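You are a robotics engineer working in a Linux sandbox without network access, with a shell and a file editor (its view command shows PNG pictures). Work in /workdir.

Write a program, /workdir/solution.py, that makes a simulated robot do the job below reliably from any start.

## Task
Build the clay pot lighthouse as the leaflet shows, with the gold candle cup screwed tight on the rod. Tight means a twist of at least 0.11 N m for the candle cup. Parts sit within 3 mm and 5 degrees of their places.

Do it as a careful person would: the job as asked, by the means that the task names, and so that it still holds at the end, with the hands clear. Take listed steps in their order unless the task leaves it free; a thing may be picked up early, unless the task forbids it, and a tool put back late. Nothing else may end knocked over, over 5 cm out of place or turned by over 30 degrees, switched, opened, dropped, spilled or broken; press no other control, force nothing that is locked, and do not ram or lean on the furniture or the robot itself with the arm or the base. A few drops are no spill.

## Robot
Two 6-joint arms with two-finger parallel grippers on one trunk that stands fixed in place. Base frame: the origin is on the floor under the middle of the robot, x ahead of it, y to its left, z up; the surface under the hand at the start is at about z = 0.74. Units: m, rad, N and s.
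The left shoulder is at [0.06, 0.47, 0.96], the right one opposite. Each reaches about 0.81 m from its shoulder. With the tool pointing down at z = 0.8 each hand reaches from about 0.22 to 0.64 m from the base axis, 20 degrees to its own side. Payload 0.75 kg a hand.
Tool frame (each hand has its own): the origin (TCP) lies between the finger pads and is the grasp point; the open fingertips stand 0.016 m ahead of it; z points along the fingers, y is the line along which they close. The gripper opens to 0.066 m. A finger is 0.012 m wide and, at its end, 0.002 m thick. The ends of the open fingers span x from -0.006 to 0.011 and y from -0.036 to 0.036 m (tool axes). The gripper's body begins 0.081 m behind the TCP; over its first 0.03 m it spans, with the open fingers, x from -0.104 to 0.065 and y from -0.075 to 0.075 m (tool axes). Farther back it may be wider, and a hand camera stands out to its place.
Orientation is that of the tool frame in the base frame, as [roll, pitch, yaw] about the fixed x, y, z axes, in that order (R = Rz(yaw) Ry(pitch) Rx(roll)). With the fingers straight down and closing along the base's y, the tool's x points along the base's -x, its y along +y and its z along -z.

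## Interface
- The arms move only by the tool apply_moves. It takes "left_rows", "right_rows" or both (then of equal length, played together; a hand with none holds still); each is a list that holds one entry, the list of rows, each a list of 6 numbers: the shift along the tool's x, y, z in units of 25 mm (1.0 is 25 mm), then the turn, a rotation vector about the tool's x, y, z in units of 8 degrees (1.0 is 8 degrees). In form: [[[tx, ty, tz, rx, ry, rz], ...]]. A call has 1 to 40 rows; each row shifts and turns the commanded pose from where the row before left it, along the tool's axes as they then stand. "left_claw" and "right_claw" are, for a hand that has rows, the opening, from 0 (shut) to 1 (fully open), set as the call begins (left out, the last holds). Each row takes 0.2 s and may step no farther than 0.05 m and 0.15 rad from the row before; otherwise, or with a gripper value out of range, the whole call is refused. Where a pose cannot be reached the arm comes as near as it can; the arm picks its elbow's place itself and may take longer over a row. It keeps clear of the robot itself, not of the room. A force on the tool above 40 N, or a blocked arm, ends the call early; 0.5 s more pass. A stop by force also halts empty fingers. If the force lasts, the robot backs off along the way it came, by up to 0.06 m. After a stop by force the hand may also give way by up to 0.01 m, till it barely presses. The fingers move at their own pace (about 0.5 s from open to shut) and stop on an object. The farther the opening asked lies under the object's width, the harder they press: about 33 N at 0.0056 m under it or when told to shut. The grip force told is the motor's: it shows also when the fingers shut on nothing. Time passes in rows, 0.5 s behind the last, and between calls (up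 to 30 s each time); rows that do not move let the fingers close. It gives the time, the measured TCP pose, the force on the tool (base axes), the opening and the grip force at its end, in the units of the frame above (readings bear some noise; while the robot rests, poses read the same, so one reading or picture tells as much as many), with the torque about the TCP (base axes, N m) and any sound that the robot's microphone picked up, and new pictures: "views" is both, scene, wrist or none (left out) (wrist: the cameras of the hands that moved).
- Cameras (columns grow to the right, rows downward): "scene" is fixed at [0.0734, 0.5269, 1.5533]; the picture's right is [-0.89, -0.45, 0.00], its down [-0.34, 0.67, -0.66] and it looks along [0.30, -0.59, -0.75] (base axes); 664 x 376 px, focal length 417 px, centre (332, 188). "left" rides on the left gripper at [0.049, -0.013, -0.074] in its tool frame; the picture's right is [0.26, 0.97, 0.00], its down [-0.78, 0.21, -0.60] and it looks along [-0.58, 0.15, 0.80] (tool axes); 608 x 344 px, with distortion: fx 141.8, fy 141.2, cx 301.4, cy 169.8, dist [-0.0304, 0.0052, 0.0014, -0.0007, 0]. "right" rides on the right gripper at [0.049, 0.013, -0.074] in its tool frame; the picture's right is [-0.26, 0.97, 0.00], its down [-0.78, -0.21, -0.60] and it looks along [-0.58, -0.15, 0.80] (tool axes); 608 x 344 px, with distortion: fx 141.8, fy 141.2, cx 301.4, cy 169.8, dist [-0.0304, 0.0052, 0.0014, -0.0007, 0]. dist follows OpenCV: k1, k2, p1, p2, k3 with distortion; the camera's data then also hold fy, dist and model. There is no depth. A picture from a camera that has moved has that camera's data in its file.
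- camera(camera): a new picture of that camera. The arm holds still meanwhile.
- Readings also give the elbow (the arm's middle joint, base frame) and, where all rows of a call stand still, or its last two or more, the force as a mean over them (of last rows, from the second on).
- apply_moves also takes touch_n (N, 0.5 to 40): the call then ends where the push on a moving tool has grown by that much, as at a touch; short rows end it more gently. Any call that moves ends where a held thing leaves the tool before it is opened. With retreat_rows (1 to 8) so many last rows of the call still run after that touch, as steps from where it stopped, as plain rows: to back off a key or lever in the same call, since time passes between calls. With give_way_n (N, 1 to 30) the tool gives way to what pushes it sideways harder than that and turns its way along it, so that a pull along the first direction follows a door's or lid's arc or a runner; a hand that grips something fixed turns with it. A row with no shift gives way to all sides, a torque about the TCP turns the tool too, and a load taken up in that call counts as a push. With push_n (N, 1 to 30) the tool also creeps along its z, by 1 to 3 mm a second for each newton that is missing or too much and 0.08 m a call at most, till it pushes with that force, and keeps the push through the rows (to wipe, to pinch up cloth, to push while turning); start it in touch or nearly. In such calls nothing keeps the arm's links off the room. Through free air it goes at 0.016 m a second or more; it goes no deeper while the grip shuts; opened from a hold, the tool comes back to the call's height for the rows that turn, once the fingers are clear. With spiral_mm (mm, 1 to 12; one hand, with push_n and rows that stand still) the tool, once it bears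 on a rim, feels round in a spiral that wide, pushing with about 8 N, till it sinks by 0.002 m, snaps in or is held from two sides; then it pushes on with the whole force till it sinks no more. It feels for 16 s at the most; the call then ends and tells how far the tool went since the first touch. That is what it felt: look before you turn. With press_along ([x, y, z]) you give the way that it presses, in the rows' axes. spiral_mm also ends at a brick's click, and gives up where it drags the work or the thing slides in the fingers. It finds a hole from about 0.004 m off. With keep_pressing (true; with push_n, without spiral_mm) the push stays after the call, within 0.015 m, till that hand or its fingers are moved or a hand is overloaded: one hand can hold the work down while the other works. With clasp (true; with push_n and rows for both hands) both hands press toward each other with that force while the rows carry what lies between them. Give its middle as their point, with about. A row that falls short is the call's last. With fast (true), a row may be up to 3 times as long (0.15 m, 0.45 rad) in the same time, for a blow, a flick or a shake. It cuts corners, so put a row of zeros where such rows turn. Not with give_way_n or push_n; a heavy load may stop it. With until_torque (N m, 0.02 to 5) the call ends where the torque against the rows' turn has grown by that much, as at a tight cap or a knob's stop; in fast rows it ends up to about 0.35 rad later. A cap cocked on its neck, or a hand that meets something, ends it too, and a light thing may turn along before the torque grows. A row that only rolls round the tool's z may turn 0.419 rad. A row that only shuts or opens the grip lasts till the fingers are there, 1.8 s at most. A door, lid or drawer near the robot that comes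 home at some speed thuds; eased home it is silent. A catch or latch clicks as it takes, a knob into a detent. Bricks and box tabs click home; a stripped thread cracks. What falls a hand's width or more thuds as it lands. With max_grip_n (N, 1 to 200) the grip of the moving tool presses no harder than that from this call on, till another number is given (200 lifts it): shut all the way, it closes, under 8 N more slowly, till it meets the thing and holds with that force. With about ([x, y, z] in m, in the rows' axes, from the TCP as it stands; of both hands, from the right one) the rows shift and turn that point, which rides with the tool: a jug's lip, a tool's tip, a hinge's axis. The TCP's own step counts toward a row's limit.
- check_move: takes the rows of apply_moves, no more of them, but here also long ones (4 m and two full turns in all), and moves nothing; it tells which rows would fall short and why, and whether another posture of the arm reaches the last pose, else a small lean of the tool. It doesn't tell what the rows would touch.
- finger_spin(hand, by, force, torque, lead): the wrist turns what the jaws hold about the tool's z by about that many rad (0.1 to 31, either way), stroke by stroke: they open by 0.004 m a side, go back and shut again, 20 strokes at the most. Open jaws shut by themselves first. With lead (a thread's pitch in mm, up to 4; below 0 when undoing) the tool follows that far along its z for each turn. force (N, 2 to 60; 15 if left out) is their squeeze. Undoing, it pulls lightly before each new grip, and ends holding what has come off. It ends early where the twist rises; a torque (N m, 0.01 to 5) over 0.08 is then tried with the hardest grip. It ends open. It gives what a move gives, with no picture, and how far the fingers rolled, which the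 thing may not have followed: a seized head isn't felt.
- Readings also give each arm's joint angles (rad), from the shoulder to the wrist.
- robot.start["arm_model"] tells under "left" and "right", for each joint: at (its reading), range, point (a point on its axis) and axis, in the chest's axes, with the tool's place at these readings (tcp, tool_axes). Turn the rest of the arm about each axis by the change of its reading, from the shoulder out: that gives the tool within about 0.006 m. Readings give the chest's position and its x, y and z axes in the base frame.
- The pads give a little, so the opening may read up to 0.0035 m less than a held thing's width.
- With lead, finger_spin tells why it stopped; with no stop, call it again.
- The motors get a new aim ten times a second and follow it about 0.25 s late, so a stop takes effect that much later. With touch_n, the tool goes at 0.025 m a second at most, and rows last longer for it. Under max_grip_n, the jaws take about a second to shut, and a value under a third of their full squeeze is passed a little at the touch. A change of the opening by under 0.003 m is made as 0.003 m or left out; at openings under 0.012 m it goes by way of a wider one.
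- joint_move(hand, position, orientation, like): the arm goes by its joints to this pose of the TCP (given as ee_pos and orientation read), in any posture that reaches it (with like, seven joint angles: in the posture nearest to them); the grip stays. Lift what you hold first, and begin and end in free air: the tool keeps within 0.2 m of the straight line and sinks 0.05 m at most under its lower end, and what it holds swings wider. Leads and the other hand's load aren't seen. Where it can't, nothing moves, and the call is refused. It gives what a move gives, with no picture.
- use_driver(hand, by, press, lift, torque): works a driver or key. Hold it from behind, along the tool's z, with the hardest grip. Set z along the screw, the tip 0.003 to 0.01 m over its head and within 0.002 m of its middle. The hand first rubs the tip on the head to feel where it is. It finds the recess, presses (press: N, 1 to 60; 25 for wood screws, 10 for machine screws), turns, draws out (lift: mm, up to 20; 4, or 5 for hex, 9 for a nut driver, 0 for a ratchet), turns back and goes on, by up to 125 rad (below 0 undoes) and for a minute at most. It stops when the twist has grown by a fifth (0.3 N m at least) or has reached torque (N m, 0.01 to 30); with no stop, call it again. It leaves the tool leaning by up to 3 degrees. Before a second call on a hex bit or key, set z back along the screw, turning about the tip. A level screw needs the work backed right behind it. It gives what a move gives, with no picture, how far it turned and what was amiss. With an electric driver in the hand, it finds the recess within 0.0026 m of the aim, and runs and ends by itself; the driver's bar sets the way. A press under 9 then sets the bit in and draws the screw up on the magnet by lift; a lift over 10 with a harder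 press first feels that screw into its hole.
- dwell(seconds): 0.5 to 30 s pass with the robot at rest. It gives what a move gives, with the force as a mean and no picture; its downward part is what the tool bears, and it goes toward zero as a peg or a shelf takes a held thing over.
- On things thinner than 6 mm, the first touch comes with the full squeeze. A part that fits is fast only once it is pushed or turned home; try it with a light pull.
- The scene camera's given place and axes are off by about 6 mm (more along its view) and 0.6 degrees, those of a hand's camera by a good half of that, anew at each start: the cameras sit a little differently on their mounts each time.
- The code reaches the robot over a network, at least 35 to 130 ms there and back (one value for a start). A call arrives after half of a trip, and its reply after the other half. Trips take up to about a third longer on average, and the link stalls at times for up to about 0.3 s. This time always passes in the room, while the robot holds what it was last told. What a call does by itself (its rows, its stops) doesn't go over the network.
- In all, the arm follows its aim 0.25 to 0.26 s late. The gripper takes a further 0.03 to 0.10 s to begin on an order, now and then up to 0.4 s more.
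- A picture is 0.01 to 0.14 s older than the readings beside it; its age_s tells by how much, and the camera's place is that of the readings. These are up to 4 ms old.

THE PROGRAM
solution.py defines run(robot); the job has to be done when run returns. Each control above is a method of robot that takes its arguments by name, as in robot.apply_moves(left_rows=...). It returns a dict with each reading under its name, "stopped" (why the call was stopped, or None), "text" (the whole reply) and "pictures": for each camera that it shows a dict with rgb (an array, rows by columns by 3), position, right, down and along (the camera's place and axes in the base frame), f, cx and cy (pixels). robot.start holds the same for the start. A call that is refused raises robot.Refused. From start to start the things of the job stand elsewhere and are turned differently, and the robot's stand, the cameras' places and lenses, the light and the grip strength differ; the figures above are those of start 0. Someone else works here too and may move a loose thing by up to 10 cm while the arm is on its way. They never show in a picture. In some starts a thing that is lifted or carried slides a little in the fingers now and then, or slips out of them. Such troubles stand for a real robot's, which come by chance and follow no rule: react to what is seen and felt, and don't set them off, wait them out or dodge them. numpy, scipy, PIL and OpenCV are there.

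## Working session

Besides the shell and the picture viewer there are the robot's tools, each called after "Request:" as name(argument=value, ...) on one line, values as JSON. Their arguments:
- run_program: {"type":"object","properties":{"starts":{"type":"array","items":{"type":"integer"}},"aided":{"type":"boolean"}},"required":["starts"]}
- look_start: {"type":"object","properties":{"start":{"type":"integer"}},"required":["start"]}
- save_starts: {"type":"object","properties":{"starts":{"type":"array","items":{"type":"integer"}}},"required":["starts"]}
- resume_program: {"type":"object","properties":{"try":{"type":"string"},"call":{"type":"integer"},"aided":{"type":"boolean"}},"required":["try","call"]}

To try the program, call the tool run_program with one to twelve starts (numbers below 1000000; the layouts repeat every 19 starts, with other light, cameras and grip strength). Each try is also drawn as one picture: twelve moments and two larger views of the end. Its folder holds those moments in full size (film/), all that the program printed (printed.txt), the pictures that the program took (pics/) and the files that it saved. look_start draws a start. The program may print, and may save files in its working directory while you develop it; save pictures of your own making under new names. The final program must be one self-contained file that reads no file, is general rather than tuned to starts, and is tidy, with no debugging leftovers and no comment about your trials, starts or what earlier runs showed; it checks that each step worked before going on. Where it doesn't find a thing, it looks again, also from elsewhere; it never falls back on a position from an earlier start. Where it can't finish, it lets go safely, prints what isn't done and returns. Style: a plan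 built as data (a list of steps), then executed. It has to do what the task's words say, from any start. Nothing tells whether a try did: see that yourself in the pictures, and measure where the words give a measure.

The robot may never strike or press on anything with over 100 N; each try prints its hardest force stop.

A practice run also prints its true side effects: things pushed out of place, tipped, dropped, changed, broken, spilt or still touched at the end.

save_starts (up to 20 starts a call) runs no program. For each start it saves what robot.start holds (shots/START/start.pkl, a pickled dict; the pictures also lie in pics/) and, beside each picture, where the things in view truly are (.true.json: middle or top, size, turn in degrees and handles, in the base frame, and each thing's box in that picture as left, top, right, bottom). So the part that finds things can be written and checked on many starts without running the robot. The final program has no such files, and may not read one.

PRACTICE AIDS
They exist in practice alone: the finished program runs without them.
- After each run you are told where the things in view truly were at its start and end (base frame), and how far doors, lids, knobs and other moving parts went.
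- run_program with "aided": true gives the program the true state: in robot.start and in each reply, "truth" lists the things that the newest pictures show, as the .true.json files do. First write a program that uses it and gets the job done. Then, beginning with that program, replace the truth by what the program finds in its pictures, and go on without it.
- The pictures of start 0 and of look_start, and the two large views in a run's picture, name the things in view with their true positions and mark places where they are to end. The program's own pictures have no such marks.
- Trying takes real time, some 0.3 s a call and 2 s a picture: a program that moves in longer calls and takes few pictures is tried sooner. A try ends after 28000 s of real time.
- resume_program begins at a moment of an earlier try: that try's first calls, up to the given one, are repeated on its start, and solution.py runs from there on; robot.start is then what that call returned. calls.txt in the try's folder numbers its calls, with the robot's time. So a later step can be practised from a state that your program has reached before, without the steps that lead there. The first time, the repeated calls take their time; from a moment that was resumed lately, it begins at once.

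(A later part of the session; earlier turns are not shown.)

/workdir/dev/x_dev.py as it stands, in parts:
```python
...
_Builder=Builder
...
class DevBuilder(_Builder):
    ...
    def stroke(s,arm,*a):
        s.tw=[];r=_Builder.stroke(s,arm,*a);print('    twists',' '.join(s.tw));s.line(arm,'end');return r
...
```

```bash
cd /workdir; cat src/a_geom.py src/b_parts.py src/c_arm.py; cat dev/mock.py; cat dev/x_dev.py dev/x_common.py; cat tmp/opt.py; cat dev/mk.sh
```

```text
"""Builds the clay pot lighthouse with two arms and their hand cameras."""
import contextlib
import itertools
from collections import Counter
from dataclasses import dataclass

import cv2
import numpy as np
from scipy.sparse.csgraph import dijkstra
from scipy.spatial.distance import cdist
from scipy.spatial.transform import Rotation

MM = 1e-3
DEG = np.pi / 180
UP = np.array([0.0, 0.0, 1.0])


# ---------------------------------------------------------------- geometry

def unit(v):
    return v / np.maximum(np.linalg.norm(v, axis=-1, keepdims=True), 1e-12)


def length(v):
    return float(np.linalg.norm(v))


def distances(points, p):
    """How far points lie from another as seen from above."""
    return np.linalg.norm((points - p)[..., :2], axis=-1)


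def rot(w):
    return cv2.Rodrigues(np.asarray(w, float))[0]


def rotvec(R):
    return Rotation.from_matrix(R).as_rotvec()


def rot_y(a):
    c, s = np.cos(a), np.sin(a)
    return np.array([[c, 0, s], [0, 1, 0], [-s, 0, c]])


def rot_z(a):
    c, s = np.cos(a), np.sin(a)
    return np.array([[c, -s, 0], [s, c, 0], [0, 0, 1]])


def skew(v):
    return np.array([[0, -v[2], v[1]], [v[2], 0, -v[0]], [-v[1], v[0], 0]])


def angle(a, b):
    return float(np.arccos(np.clip(unit(a) @ unit(b), -1, 1)))


def swing(a, b):
    """The shortest rotation that turns direction a into direction b."""
    return rot(unit(np.cross(a, b)) * angle(a, b))


def across(axis):
    """Two unit vectors square to the axis and to each other."""
    u = unit(np.cross(axis, [0, 1.0, 0] if abs(axis[1]) < 0.9 else [1.0, 0, 0]))
    return u, np.cross(axis, u)


def heading(azimuth):
    return np.array([np.cos(azimuth), np.sin(azimuth), 0.0])


def tool_axes(azimuth, lean):
    """Tool pointing down, leaning ahead along the azimuth, its camera trailing."""
    return rot_z(azimuth) @ rot_y(-lean) @ np.diag([-1.0, 1.0, -1.0])


@dataclass
class Pose:
    p: np.ndarray
    R: np.ndarray

    def __call__(self, points):
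        return np.asarray(points) @ self.R.T + self.p

    def __matmul__(self, other):
        return Pose(self(other.p), self.R @ other.R)

    def inverse(self):
        return Pose(-self.R.T @ self.p, self.R.T)

    def shifted(self, d):
        return Pose(self.p + d, self.R)

    def nudged(self, twist):
        return Pose(self.p + twist[:3], rot(twist[3:6]) @ self.R)

    def to(self, other):
        """The twist that leads from this pose to the other."""
        return np.r_[other.p - self.p, rotvec(other.R @ self.R.T)]

    @property
    def axis(self):
        return self.R[:, 2]


def upright(p, axis=UP):
    return Pose(np.array(p, float), swing(UP, axis) if axis @ UP > -0.999 else rot_y(np.pi))


def carry_over(lever):
    """Turns a twist about one point into the same twist about a point that lever away."""
    return np.block([[np.eye(3), -skew(lever)], [np.zeros((3, 3)), np.eye(3)]])


# ---------------------------------------------------------------- the parts

def circles(rings, count):
    return np.array([r * heading(a) + z * UP for r, z in rings for a in np.arange(count) * 2 * np.pi / count])


class Shape:
    """A solid of revolution, given by its profile (radius, height) in mm. Its plain corners
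    show no edge; its posts (radius, from, to) are cylinders that enclose it."""

    def __init__(self, paint, profile, plain=(), posts=None):
        self.paint = paint
        self.profile = np.array(profile, float) * MM
        self.radius, self.height = self.profile.max(0)
        self.posts = np.array(posts) * MM if posts else [(self.radius, 0, self.height)]
        self.hull = circles([(radius, z) for radius, *ends in self.posts for z in ends], 12)
        self.rings = [i for i, (r, _) in enumerate(profile)
                      if r > 0 and i not in plain and profile.index(profile[i]) == i]
        # The corners of the convex body without a thin rod, and the tilts at which it can lie on a side.
        solid = np.array([point for point in profile if point[0] > 3.2], np.float32)
        corners = cv2.convexHull(solid)[:, 0] * MM
        self.body = circles(corners, 20)
        self.side_tilts = [np.arctan2(dz, dr) for dr, dz in np.roll(corners, -1, 0) - corners if dz > 6 * MM]

    def hides(self, pose, points, eye, skin=0.4 * MM):
        """Which of the lines from the points to the eye run through the surface."""
        far = np.linalg.norm(eye - points, axis=1)[:, None]
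        way, start = (eye - points) / far, points - pose.p
        z, dz = (start @ pose.axis)[:, None], (way @ pose.axis)[:, None]
        ss = (start * start).sum(1)[:, None] - z * z
        sw = (start * way).sum(1)[:, None] - z * dz
        ww = 1 - dz * dz
        (r0, z0), (r1, z1) = self.profile[:-1].T, self.profile[1:].T
        flat = abs(z1 - z0) < 1e-5
        t = (z0[flat] - z) / np.where(abs(dz) < 1e-9, 1e-9, dz)
        rr = ss + 2 * t * sw + t * t * ww
        hit = ((t > skin) & (t < far) & ((rr - r0[flat] ** 2) * (rr - r1[flat] ** 2) < 0)).any(1)
        r0, z0, r1, z1 = r0[~flat], z0[~flat], r1[~flat], z1[~flat]
        slope = (r1 - r0) / (z1 - z0)
        r = r0 + slope * (z - z0)
        a, b, c = ww - (slope * dz) ** 2, sw - r * slope * dz, ss - r * r
        a = np.where(abs(a) < 1e-9, 1e-9, a)
        disc = b * b - a * c
        for sign in (-1, 1):
            t = (sign * np.sqrt(np.maximum(disc, 0)) - b) / a
            h = z + t * dz
            hit |= ((disc > 1e-9 * abs(a)) & (t > skin) & (t < far) & ((h - z0) * (h - z1) < 0)).any(1)
        return hit

    def outline(self, pose, eye, step):
        """Points and tangents of the rings and side lines that show from the eye,
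        and for each the side on which it borders the background (0: on neither)."""
        axis, e = pose.axis, eye - pose.p
        ez = e @ axis
        off = max(length(e - ez * axis), 1e-6)
        u = unit(e - ez * axis) if off > 1e-5 else across(axis)[0]
        v = np.cross(axis, u)
        points, tangents = [], []
        for r, z in self.profile[self.rings]:
            n = int(np.clip(2 * np.pi * r / step, 8, 140))
            a = (np.arange(n)[:, None] + 0.5) * 2 * np.pi / n
            points.append(pose.p + z * axis + r * (np.cos(a) * u + np.sin(a) * v))
            tangents.append(np.cos(a) * v - np.sin(a) * u)
        for (r0, z0), (r1, z1) in zip(self.profile[:-1], self.profile[1:]):
            if z1 - z0 < 1.5 * MM:
                continue
            slope = (r1 - r0) / (z1 - z0)
            c = (r0 + slope * (ez - z0)) / off
            if abs(c) < 0.98:
                n = int(np.clip((z1 - z0) * off / length(e) / step, 1, 50))
                t = (np.arange(n)[:, None] + 0.5) / n
                for sign in (1, -1):
                    out = c * u + sign * np.sqrt(1 - c * c) * v
                    points.append(pose.p + (z0 + t * (z1 - z0)) * axis + (r0 + t * (r1 - r0)) * out)
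                    tangents.append(np.tile(unit(axis + slope * out), (n, 1)))
        points, tangents = np.vstack(points), np.vstack(tangents)
        shown = ~self.hides(pose, points, eye)
        points, tangents = points[shown], tangents[shown]
        ray = unit(points - eye)
        side = unit(np.cross(ray, tangents)) * 0.2 * step
        behind = points + 0.2 * ray
        covered = self.hides(pose, np.vstack([behind + side, behind - side]), eye).reshape(2, -1)
        return points, tangents, covered[1].astype(int) - covered[0].astype(int)


def pot(paint, foot, collar, shoulder, top, height):
    return Shape(paint, [(0, 0), (foot, 0), (collar, 11.3), (shoulder, 11.3), (top, height), (4, height),
                         (4, height - 3), (0, height - 3)], plain=(3, 6))


SHAPES = {
    "base": Shape("white", [(0, 0), (59.3, 0), (57.4, 19), (2.95, 19), (2.95, 161.7), (0, 161.7)], plain=(3,),
                  posts=[(60, 0, 20), (6, 20, 162)]),
    "red": pot("red", 32.4, 32.8, 31.4, 22.7, 56.1),
    "white": pot("white", 28.8, 29.4, 26.7, 19.3, 48),
    "blue": pot("blue", 25.5, 25.9, 23.3, 16, 40.2),
    "saucer": Shape("dark", [(3.5, 0), (29.9, 0), (29.9, 11.7), (28, 11.7), (28, 3), (3.5, 3), (3.5, 0)],
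                    plain=(0, 3, 4)),
    "cup": Shape("yellow", [(0, 0), (12, 0), (12, 13), (21.45, 13), (21.45, 23.3), (20.1, 23.3), (20.1, 16.5), (0, 16.5)],
                 plain=(2, 5, 6)),
    "candle": Shape("white", [(0, 0), (19, 0), (19, 16.8), (2.1, 16.8), (4.1, 20.9), (3.9, 26.8), (0, 33.3)],
                    plain=(3, 4, 5), posts=[(19, 0, 17), (4, 17, 33)]),
    "tube": Shape("yellow", [(23.4, 0), (25.45, 0), (25.45, 61.2), (23.4, 61.2), (23.4, 0)], plain=(0, 3)),
    "roof": Shape("dark", [(0, 0), (20, 0), (20, 9.8), (30.2, 9.8), (4.2, 26.2), (8.5, 28.2), (8.5, 38.2), (4.5, 42),
                           (0, 42)], plain=(2, 4, 7), posts=[(30, 0, 14), (20, 14, 21), (9, 21, 42)]),
}


# ---------------------------------------------------------------- the arms

ELBOW_OFFSET, UPPER_ARM, FOREARM, HAND = 0.0596, 0.3, 0.3, 0.2
JOINT_LOW = np.array([-3.0, -1.7, 0.36, -1.6, 0.28, -2.95])
JOINT_HIGH = np.array([3.0, 1.18, 2.95, 1.6, 2.12, 2.95])
JOINT_PACE = np.array([1.5, 1.5, 1.2, 1, 1, 0.8])
FULL_OPENING = 0.066
# How far the arm may differ from its readings: joint zeros, place and tilt of the
# shoulder, place and tilt of the tool, sag of shoulder, elbow and wrist.
FLAW_SIGMA = np.array([0.02, 0.015, 0.02, 0.05, 0.035, 0.04, 0.004, 0.004, 0.003, 0.006, 0.006,
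                       0.001, 0.001, 0.001, 0.004, 0.004, 0.01, 0.01, 0.01])
# Straight edges of a finger: (x, outward from the pad, z) of both ends, in the tool's frame.
FINGER_EDGES = np.array([[(-1.61, 0.14, 15), (-23.91, 6.19, -48)], [(-1.5, 0, 16.17), (7.5, 0, 16.6)],
                         [(8.76, 2.88, 15), (16.52, 18.05, -22)]]) * MM
FINGER_HULLS = [np.array(h) * MM for h in (
    [(-2, 0, 16.5), (8.5, 0, 16.5), (-2, 2.5, 16.5), (8.5, 2.5, 16.5),
     (-27, 6, -56), (26, 6, -56), (-27, 32, -56), (24, 32, -56)],
    [(-27, 6, -52), (-27, 34, -52), (24, 5, -38), (24, 28, -38), (34, 6, -52), (34, 32, -52),
     (34, 6, -60), (34, 34, -60), (-27, 6, -81), (-27, 36, -81), (24, 6, -81), (24, 36, -81)])]
HAND_HULLS = [np.array(list(itertools.product(*box))) * MM for box in (
    [(-104, 65), (-75, 75), (-81, -125)], [(-40, 60), (-40, 40), (-125, -240)])]


class Halt(Exception):
    """A step cannot go on as it is."""


def read_pose(reply, name):
    return Pose(np.array(reply[name + "_ee_pos"], float),
                Rotation.from_euler("xyz", reply[name + "_orientation"]).as_matrix())


def joint_line(start, end, step):
    n = int(np.max(abs(end - start) * JOINT_PACE) / step) + 1
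    return [start + (end - start) * (k + 1) / n for k in range(n)]


class Arm:
    """Kinematics of one arm, as read and as calibrated, and what it was last told."""

    def __init__(self, name, start):
        self.name = name
        self.sign = 1 if name == "right" else -1
        self.shoulder = np.array(start["chest position"]) + start["arm_model"][name]["point"][1]
        self.flaws = np.zeros(len(FLAW_SIGMA))
        self.aim, self.adrift = read_pose(start, name), False
        self.slack = self.burden = 0.0
        self.take(start)
        self.mount = self.aim.inverse() @ camera_pose(start["pictures"][name])

    def take(self, reply):
        self.q = self.inverse(read_pose(reply, self.name))
        self.joints = list(reply[self.name + "_joint angles"])
        self.width = reply[self.name + "_width"]
        self.twist = reply[self.name + "_moment"][2]

    def command(self):
        return self.inverse(self.aim)

    def lag(self, q, way):
        """By how much each joint trails its command while it goes that way (0: while it is relaxed).
        The shoulder's slack is this arm's own share, its burden what a heavy load adds when raised."""
        upper, fore, hand = np.sin([q[1] + 0.2, q[1] + q[2], q[1] + q[2] + q[4]])
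        reach = (upper + fore) / 2 + hand / 6
        shoulder = 0.025 - 0.049 * reach + self.slack + self.burden * (0.7 - 0.3 * way[1])
        droop = np.array([0, shoulder, 0, 0, -0.02 * hand, 0])
        friction = np.array([0.003, 0.013 + 0.009 * reach, 0.011, 0.004, 0.005, 0.004])
        return droop + way * friction

    def chain(self, q):
        """Elbow, wrist and tool as the motors tell them."""
        R = rot_z(self.sign * q[0]) @ rot_y(q[1])
        elbow = self.shoulder + R @ [ELBOW_OFFSET, 0, UPPER_ARM]
        R = R @ rot_y(q[2])
        wrist = elbow + FOREARM * R[:, 2]
        R = R @ rot_z(self.sign * q[3]) @ rot_y(q[4]) @ rot_z(self.sign * q[5])
        return elbow, wrist, Pose(wrist + HAND * R[:, 2], R)

    def forward(self, q):
        return self.chain(q)[2]

    def inverse(self, pose):
        """Joint angles for a pose as read; beyond reach, those of the stretched arm."""
        w = pose.p - HAND * pose.axis - self.shoulder
        upper, kink = np.hypot(ELBOW_OFFSET, UPPER_ARM), np.arctan2(ELBOW_OFFSET, UPPER_ARM)
        bend = np.arccos(np.clip((w @ w - upper ** 2 - FOREARM ** 2) / (2 * upper * FOREARM), -1, 1))
        pan = np.arctan2(w[1], w[0])
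        lift = (np.arctan2(np.hypot(w[0], w[1]), w[2]) - kink
                - np.arctan2(FOREARM * np.sin(bend), upper + FOREARM * np.cos(bend)))
        M = (rot_z(pan) @ rot_y(lift + bend + kink)).T @ pose.R
        return np.array([self.sign * pan, lift, bend + kink, self.sign * np.arctan2(M[1, 2], M[0, 2]),
                         np.arccos(np.clip(M[2, 2], -1, 1)), self.sign * np.arctan2(M[2, 1], -M[2, 0])])

    def true_pose(self, q=None, flaws=None):
        """Where the tool is at these readings, by the calibration."""
        q = self.q if q is None else q
        f = self.flaws if flaws is None else flaws
        fore = q[1] + q[2]
        sag = f[16:19] * np.sin([q[1], fore, fore + q[4]])
        tool = self.forward(q + f[:6] + [0, sag[0], sag[1], 0, sag[2], 0])
        tilt = rot([f[9], f[10], 0])
        stand = Pose(self.shoulder + f[6:9] - tilt @ self.shoulder, tilt)
        return stand @ tool @ Pose(f[11:14], rot([f[14], f[15], 0]))

    def flange(self):
        """The tool's frame about whose z the wrist truly rolls."""
        return self.true_pose(flaws=np.r_[self.flaws[:11], np.zeros(5), self.flaws[16:]])

    def point_jacobian(self, point):
        """How the joints move a point of the room that rides with the hand."""
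        local = self.true_pose().inverse()(point)
        return np.array([(self.true_pose(self.q + d)(local) - point) / 1e-5 for d in np.eye(6) * 1e-5]).T

    def flaw_jacobian(self, q=None):
        here = self.true_pose(q)
        return np.array([here.to(self.true_pose(q, self.flaws + d)) / 1e-5
                         for d in np.eye(len(self.flaws)) * 1e-5]).T

    def solve(self, pose):
        """The readings at which the tool truly has this pose, or None."""
        plain = self.inverse(pose)
        if np.any((plain < JOINT_LOW - 0.16) | (plain > JOINT_HIGH + 0.16)):
            return None
        q = plain - self.flaws[:6]
        for _ in range(4):
            q = q + plain - self.inverse(self.true_pose(q))
        fits = np.all((q > JOINT_LOW) & (q < JOINT_HIGH))
        return q if fits and length(self.true_pose(q).p - pose.p) < 0.2 * MM else None

    def bearing(self, p):
        return float(np.arctan2(p[1] - self.shoulder[1], p[0] - self.shoulder[0]))

    def finger_hulls(self, width=None):
        half = [0, (self.width if width is None else width) / 2, 0]
        return [(hull + half) * [1, side, 1] for side in (1, -1) for hull in FINGER_HULLS]

    def body_hulls(self):
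        """Corners of boxes around the hand and the links, in the base frame."""
        elbow, wrist, _ = self.chain(self.q)
        cube = np.array(list(itertools.product((-0.04, 0.04), repeat=3)))
        links = [np.vstack([a + cube, b + cube]) for a, b in ((self.shoulder, elbow), (elbow, wrist))]
        return [self.true_pose()(hull) for hull in HAND_HULLS] + links
# runs solution.py against a perfect blind robot: only to catch coding errors
import sys,os,pickle,copy
os.makedirs('/workdir/tmp/mock',exist_ok=True);os.chdir('/workdir/tmp/mock')
exec(compile(open('/workdir/solution.py').read(),'solution.py','exec'))
k=int(sys.argv[1]);import glob
L=pickle.load(open(sorted(glob.glob(f'/workdir/runs/01[45]_start{k}/log.pkl'))[-1],'rb'))
TT={}
for _,_,r in L[::-1]:
    for t in r.get('truth',[]) or []:
        if t['name'] in SHORT: TT[SHORT[t['name']]]=t
class Mock:
    Refused=ValueError
    def __init__(s):
        s.start=L[0][2];s.P={n:read_pose(s.start,n) for n in('left','right')};s.w={'left':.066,'right':.066}
    def reply(s):
        r=dict(s.start)
        for n in s.P: r[n+'_ee_pos']=s.P[n].p;r[n+'_orientation']=Rotation.from_matrix(s.P[n].R).as_euler('xyz');r[n+'_width']=s.w[n]
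        del r['arm_model'];r['left_moment']=r['right_moment']=[0,0,.3];r['stopped']=None;r['truth']=[]
        return r
    def apply_moves(s,**k):
        for n in s.P:
            for row in k.get(n+'_rows',[[]])[0]:
                s.P[n]=s.P[n]@Pose(np.array(row[:3])*.025,rot(np.array(row[3:])*8*DEG))
            if n+'_claw' in k: s.w[n]=k[n+'_claw']*.066 or GRIPS[CUR[0]].width*MM
        return s.reply()
    def __getattr__(s,k): return lambda **kw:s.reply()
CUR=['cup']
Arm.lag=lambda s,q,w:np.zeros(6)
def track(w,v,t): return True
def refind(*a): return True
def calibrate_mount(*a): pass
def map_out(W,shots):
    b=TT['board'];W.board=Pose(np.array([*b['centre'][:2],BOARD_TOP]),rot_z((b['yaw']+90)*DEG))
    for n,t in W.things.items():
        c=np.array(TT[n]['centre']);ti=TT[n]['tilt']*DEG;ax=np.cos(ti)*UP+np.sin(ti)*W.ground(c)[2]
        if t.pose is None: W.put(t,upright(c-ax*t.shape.height/2,ax) if ti else upright([*c[:2],TT[n]['foot_top_z'][0]]),spread(1*MM,1*DEG))
_p=_Builder.pick
def pick(s,t,w): CUR[0]=t.name;return _p(s,t,w)
_Builder.pick=pick
Spy.save=lambda s:None
run(Mock())
builtins.print(open('dev.txt').read())


# ======== development wrapper
import base64, zlib, traceback, sys, builtins
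_LOG=[]
def print(*a,**k):
    t=' '.join(map(str,a));_LOG.append(t)
    if t.startswith(('!!','Not done','The light','Trace')): builtins.print(t)
_Builder=Builder
def short(v): return '['+' '.join('%.1f'%x for x in v)+']'
class DevBuilder(_Builder):
    rec=[]
    def n(s): return len(s.driver.robot.log)-1
    def look(s,arms,things=None):
        global track
        notes=[];real=track
        def spy(w,v,t):
            sg=[];acc=w.accept
            def a2(v,t,g):
                ok=acc(v,t,g);sg.append(('+' if ok else '-')+('%.2f/%.0f'%(g.support,getattr(g,'surprise',0)) if g else ''));return ok
            w.accept=a2
            try: r=real(w,v,t)
            finally: del w.accept
            if sg: notes.append(f'{v.arm.name[0]}:{t.name[:3]}'+''.join(sg))
            return r
        track=spy
        try: seen=_Builder.look(s,arms,things)
        finally: track=real
        W=s.world;T=s.driver.robot.T
        print(f'   look {s.n()} {sys._getframe(1).f_code.co_name}',' '.join(notes))
        for t in W.known():
            if t.holder and t.name in T:
                d=(t.middle()-W.base.middle())*1e3 if W.base.pose else np.zeros(3);tr=(np.array(T[t.name]['centre'])-T['base']['centre'])*1e3
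                print(f'      {t.name} vs base est {short(d)} true {short(tr)} tilt {angle(t.where().axis,UP)/DEG:.1f}/{T[t.name]["tilt"]} inhand {short(t.pose.p*1e3)} {short(t.pose.axis*57.3)} w {t.holder.width}')
        for name,v in s.views.items():
            s.rec.append((s.n(),name,'',(v.pose.p,v.pose.R),{t.name:(W.seen_pose(v,t).p,t.where().R) for t in W.known()},np.packbits(v.mask)))
        return seen
    def pick(s,t,way):
        print(f'  pick {t.name} {way.arm.name} lean {angle(way.grasp.axis,-UP)/DEG:.0f} turn {(way.azimuth-way.arm.bearing(t.pose.p))/DEG:.0f} score {way.score:.2f} @{s.n()}');return _Builder.pick(s,t,way)
    def set_down(s,t,spot):
        print(f'  set_down {t.name} {spot} @{s.n()}');return _Builder.set_down(s,t,spot)
    def __init__(s,robot):
        _Builder.__init__(s,robot);D=s.driver;dip,trim=D.dip,D.trim
        def dip2(arm,point,h,f):
            p0=point();r=dip(arm,point,h,f);print(f'   dip {r} moved {short((point()-p0)*1e3)} left {(point()[2]-h)*1e3:.1f} @{s.n()}');return r
        play=D.play
        def play2(arm,cs,**k):
            play(arm,cs,**k)
            if sys._getframe(1).f_code.co_name=='stroke':
                if arm.twist>.09 and D.robot.T: D.pictures([s.world.other(arm)]);s.line(arm,'t')
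                s.tw.append('%.0f'%(arm.twist*100))
        def trim2(arm,point,goal,*a):
            n=s.n();loc=arm.true_pose().inverse()(point);trim(arm,point,goal,*a)
            if s.n()>n: print(f'    trim {s.n()-n}x {short((goal-point)*1e3)} -> {short((goal-arm.true_pose()(loc))*1e3)}')
        D.dip,D.play,D.trim=dip2,play2,trim2
    def line(s,arm,tag):
        T=s.driver.robot.T;W=s.world;cup=s.things['cup']
        print('    turn',tag,'@%d'%s.n(),'q6 %.2f'%(arm.q[5]*arm.sign),'M %.2f'%arm.twist,'w',arm.width,'tip',short((arm.flange()([0,0,.016])-W.base.pose.p)*1e3),'tilt %.1f'%(angle(arm.flange().axis,-UP)/DEG),'est %.1f'%((cup.pose.p-W.base.pose.p)[2]*1e3),
          *(('| rel',(T['cup']['yaw']-T['base']['yaw'])%360,T['cup']['foot_top_z'][0],'base',T['base']['yaw'],T['base']['centre'][:2],T['base']['tilt']) if T else ()))
    def stroke(s,arm,*a):
        s.tw=[];r=_Builder.stroke(s,arm,*a);print('    twists',' '.join(s.tw));s.line(arm,'end');return r
    def is_seated(s,fit):
        t,b=s.things[fit.part],s.world.base;r=_Builder.is_seated(s,fit)
        print(f'  seated {r} {t.name}',short((t.middle()-b.point(fit.seat*MM+t.shape.height/2))*1e3),'tilt %.1f'%(angle(t.pose.axis,b.pose.axis)/DEG));return r
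    def release(s,t):
        print(f'   release {t.name} foot {(t.point(0)[2]-BOARD_TOP)*1e3:.1f} true',s.driver.robot.T.get(t.name,{}).get('foot_top_z'),f'@{s.n()}');return _Builder.release(s,t)
    def report(s):
        T=s.driver.robot.T
        print('  truth',' '.join(f"{n}{short((np.array(T[n]['centre'])-T['base']['centre'])[:2]*1e3)}z{(T[n]['foot_top_z'][0]-.749)*1e3:.0f}t{T[n]['tilt']}" for n,t in s.things.items() if n in T and t.built),'| err',' '.join(f"{n[:3]}{length(t.middle()-T[n]['centre'])*1e3:.0f}" if t.pose else n+':none' for n,t in s.things.items() if n in T))
    def dump(s):
        W=s.world;P=lambda p:None if p is None else (p.p,p.R)
        return dict(cov=W.cov,board=P(W.board),arms=[(a.flaws,P(a.mount),P(a.aim),a.slack,a.shoulder) for a in s.arms],things={n:(P(t.pose),t.holder and t.holder.name,t.seat,t.upset) for n,t in s.things.items()},T=s.driver.robot.T,tight=s.tight)
def restore(robot,st):
    start=dict(robot.start);pic=dict(position=[0,0,0],right=[1,0,0],down=[0,1,0],along=[0,0,1])
    start['pictures']={'left':pic,'right':pic};start['arm_model']={n:{'point':[0,a[4]-np.array(start['chest position'])]} for n,a in zip(('left','right'),st['arms'])}
    robot.start=start;b=DevBuilder(robot);W=b.world;P=lambda p:None if p is None else Pose(*p);W.cov=st['cov'];W.board=P(st['board']);robot.T.update(st['T'])
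    for a,(f,m,aim,l,_) in zip(b.arms,st['arms']): a.flaws,a.mount,a.aim,a.slack=f,P(m),P(aim),float(np.sum(l))
    for n,(p,h,bu,u) in st['things'].items():
        t=W.things[n];t.pose,t.seat,t.upset=P(p),bu,u;t.holder=next((a for a in b.arms if a.name==h),None)
    b.tight=st['tight'];return b
_run=run
def run(robot):
    spy=Spy(robot);first=0;states={}
    key='%.1f'%robot.start['clock']
    if key in globals().get('STATES',{}):
        first,st,exp=pickle.loads(zlib.decompress(base64.b64decode(STATES[key])));b=restore(spy,st)
    else: b=DevBuilder(spy);exp=None
    try:
        pickle.dump(b.dump(),open('first.pkl','wb'))
        if exp: return globals()[exp](b)
        global Builder
        Builder=lambda robot:b
        for number,(title,action,*arguments) in enumerate(list(PLAN)):
            def step(b,*a,number=number,title=title,name=action.__name__):
                if number>globals().get('LAST',99): return
                n=b.n();st=pickle.dumps(b.dump());k=len(_LOG);print(f'== {number} {title} @{n} t={spy.log[-1][2]["clock"]}')
                try: getattr(b,name)(*a)
                except Halt as e: print(f'!! {title}: {e} @{b.n()}');states.setdefault(number,(n,st));raise
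                if b.n()==n: del _LOG[k:]
                else: states.setdefault(number,(n,st));b.report()
            PLAN[number]=(title,step,*arguments)
        _run(spy)
    except Exception: print(traceback.format_exc())
    finally:
        open('dev.txt','w').write('\n'.join(_LOG)+'\n');spy.save();pickle.dump(b.rec,open('views.pkl','wb'));pickle.dump(states,open('states.pkl','wb'))


# ======== development helpers
import pickle, time
np.set_printoptions(precision=3,suppress=True,linewidth=220)
SHORT={'lighthouse base':'base','large red pot':'red','medium white pot':'white','small blue pot':'blue','gallery saucer':'saucer','battery candle':'candle','lantern tube':'tube','lighthouse roof':'roof','candle cup':'cup','lighthouse project board':'board','lighthouse leaflet':'leaf'}
class Spy:
    def __init__(s,robot):
        s.r=robot;s.start=robot.start;s.Refused=robot.Refused;s.log=[('start',{},robot.start)];s.T={};s.note(robot.start)
    def note(s,r):
        for t in r.get('truth',[]) or []:
            if t['name'] in SHORT: s.T[SHORT[t['name']]]=t
    def __getattr__(s,k):
        def f(**kw):
            r=getattr(s.r,k)(**kw);s.log.append((k,kw,dict(r)));s.note(r)
            x={a:b for a,b in r.items() if not any(w in a for w in('_ee_pos','orientation','contact_force','moment','width','grasp_force','joint','elbow','chest','truth','pictures','text','clock','mean force','taken','stops so far','allow a turn')) and b}
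            if x: print('   #',len(s.log)-1,k,x)
            return r
        return f
    def save(s): pickle.dump(s.log,open('log.pkl','wb'))
def overlay(world,view,k=3,names=None):
    im=cv2.resize(view.raw[:,:,::-1].astype('u1'),None,fx=k,fy=k,interpolation=cv2.INTER_CUBIC)
    cs,_=cv2.findContours(cv2.resize(view.mask,None,fx=k,fy=k,interpolation=cv2.INTER_NEAREST),cv2.RETR_LIST,cv2.CHAIN_APPROX_SIMPLE);cv2.drawContours(im,cs,-1,(255,255,0),1)
    for t in world.known():
        if names and t.name not in names: continue
        if angle(t.middle()-view.pose.p,view.pose.axis)>75*DEG: continue
        P,T,S=visible_outline(view,t.shape,world.seen_pose(view,t),world.blockers(view,t))
        for p,s in zip((view.project(P)+.5)*k-.5,S): cv2.circle(im,(int(round(p[0])),int(round(p[1]))),1 if k>2 else 0,(255,0,255) if s else (0,255,0),-1)
    return im
ATTEMPTS=4
#!/bin/bash
# usage: mk.sh extra files -> solution.py
cd /workdir; cat src/*.py "$@" > solution.py; python3 -m py_compile solution.py && wc -l solution.py
```

```bash
cd /workdir; python3 - <<'E'
s=open('dev/mock.py').read()
s=s.replace("Spy.save=lambda s:None","Spy.save=lambda s:None\n_st=_Builder.stroke\ndef stroke(s,a,c,h): _st(s,a,c,h+0.006);return True\n_Builder.stroke=stroke")
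open('dev/mock.py','w').write(s)
E
dev/mk.sh dev/x_common.py tmp/opt.py dev/x_dev.py; time OMP_NUM_THREADS=1 python3 dev/mock.py 2 | grep -v "look\|trim\|vs base" | tail -40
```

```text
2179 solution.py
  seated True saucer [0.0 0.0 0.0] tilt 0.0
  truth red[79.0 244.0]z0t0 white[-67.0 -141.0]z0t0 blue[-117.0 -19.0]z0t0 saucer[45.0 -155.0]z0t0 | err bas29 red286 whi145 blu153 sau202 cup1 can1 tub1 roo0
== 6 start the cup on the rod @186 t=0.0
  pick cup left lean 25 turn 70 score 1.62 @186
   dip True moved [-0.5 0.7 -11.1] left -1.0 @214
   dip True moved [0.0 0.0 0.0] left -0.5 @216
   release cup foot 158.0 true [0.74, 0.763] @216
  seated True cup [0.0 0.0 0.0] tilt 0.0
  truth red[79.0 244.0]z0t0 white[-67.0 -141.0]z0t0 blue[-117.0 -19.0]z0t0 saucer[45.0 -155.0]z0t0 cup[-23.0 293.0]z-9t0 | err bas29 red286 whi145 blu153 sau202 cup362 can1 tub1 roo0
== 7 screw the cup tight @220 t=0.0
    turn t @237 q6 -2.38 M 0.30 w 0.0423 tip [-0.4 -0.4 166.6] tilt 1.4 est 158.0 | rel 339.0 0.74 base -91.0 [0.425, -0.042] 0
    twists 30
    turn end @240 q6 -2.38 M 0.30 w 0.066 tip [-0.4 -0.4 166.6] tilt 1.4 est 158.0 | rel 339.0 0.74 base -91.0 [0.425, -0.042] 0
  seated True cup [0.0 0.0 0.0] tilt 0.0
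  truth red[79.0 244.0]z0t0 white[-67.0 -141.0]z0t0 blue[-117.0 -19.0]z0t0 saucer[45.0 -155.0]z0t0 cup[-23.0 293.0]z-9t0 | err bas29 red286 whi145 blu153 sau202 cup359 can1 tub1 roo0
== 8 put the candle in the cup @242 t=0.0
  pick candle right lean 5 turn 0 score 1.91 @242
   dip True moved [-0.5 -0.6 -12.0] left -0.2 @268
   dip True moved [0.0 0.0 0.0] left -0.5 @270
   release candle foot 168.5 true [0.74, 0.773] @270
  seated True candle [0.0 0.0 0.0] tilt 0.0
  truth red[79.0 244.0]z0t0 white[-67.0 -141.0]z0t0 blue[-117.0 -19.0]z0t0 saucer[45.0 -155.0]z0t0 cup[-23.0 293.0]z-9t0 candle[107.0 -349.0]z-9t0 | err bas29 red286 whi145 blu153 sau202 cup359 can385 tub1 roo0
== 9 put the tube over the candle @274 t=0.0
  pick tube right lean 30 turn 0 score 1.57 @274
   dip True moved [-0.6 -0.7 -14.0] left -1.0 @301
   dip True moved [0.0 0.0 0.0] left -0.4 @304
   release tube foot 152.1 true [0.749, 0.81] @304
  seated True tube [0.0 0.0 0.0] tilt 0.0
  truth red[79.0 244.0]z0t0 white[-67.0 -141.0]z0t0 blue[-117.0 -19.0]z0t0 saucer[45.0 -155.0]z0t0 cup[-23.0 293.0]z-9t0 candle[107.0 -349.0]z-9t0 tube[-34.0 158.0]z0t0 | err bas29 red286 whi145 blu153 sau202 cup359 can385 tub242 roo0
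== 10 put the roof on the tube @308 t=0.0
  pick roof right lean 5 turn 0 score 1.79 @308
   dip True moved [0.0 0.0 -14.0] left -1.0 @335
   dip True moved [0.0 0.0 0.0] left -0.5 @337
   release roof foot 203.4 true [0.74, 0.782] @337
  seated True roof [0.0 0.0 0.0] tilt 0.0
  truth red[79.0 244.0]z0t0 white[-67.0 -141.0]z0t0 blue[-117.0 -19.0]z0t0 saucer[45.0 -155.0]z0t0 cup[-23.0 293.0]z-9t0 candle[107.0 -349.0]z-9t0 tube[-34.0 158.0]z0t0 roof[-11.0 -342.0]z-9t0 | err bas29 red286 whi145 blu153 sau202 cup359 can385 tub242 roo380
== 11 draw the hands back @341 t=0.0
  truth red[79.0 244.0]z0t0 white[-67.0 -141.0]z0t0 blue[-117.0 -19.0]z0t0 saucer[45.0 -155.0]z0t0 cup[-23.0 293.0]z-9t0 candle[107.0 -349.0]z-9t0 tube[-34.0 158.0]z0t0 roof[-11.0 -342.0]z-9t0 | err bas29 red286 whi145 blu153 sau202 cup359 can385 tub242 roo380
The lighthouse is built.

real	0m5.180s
user	0m4.983s
sys	0m0.136s
```

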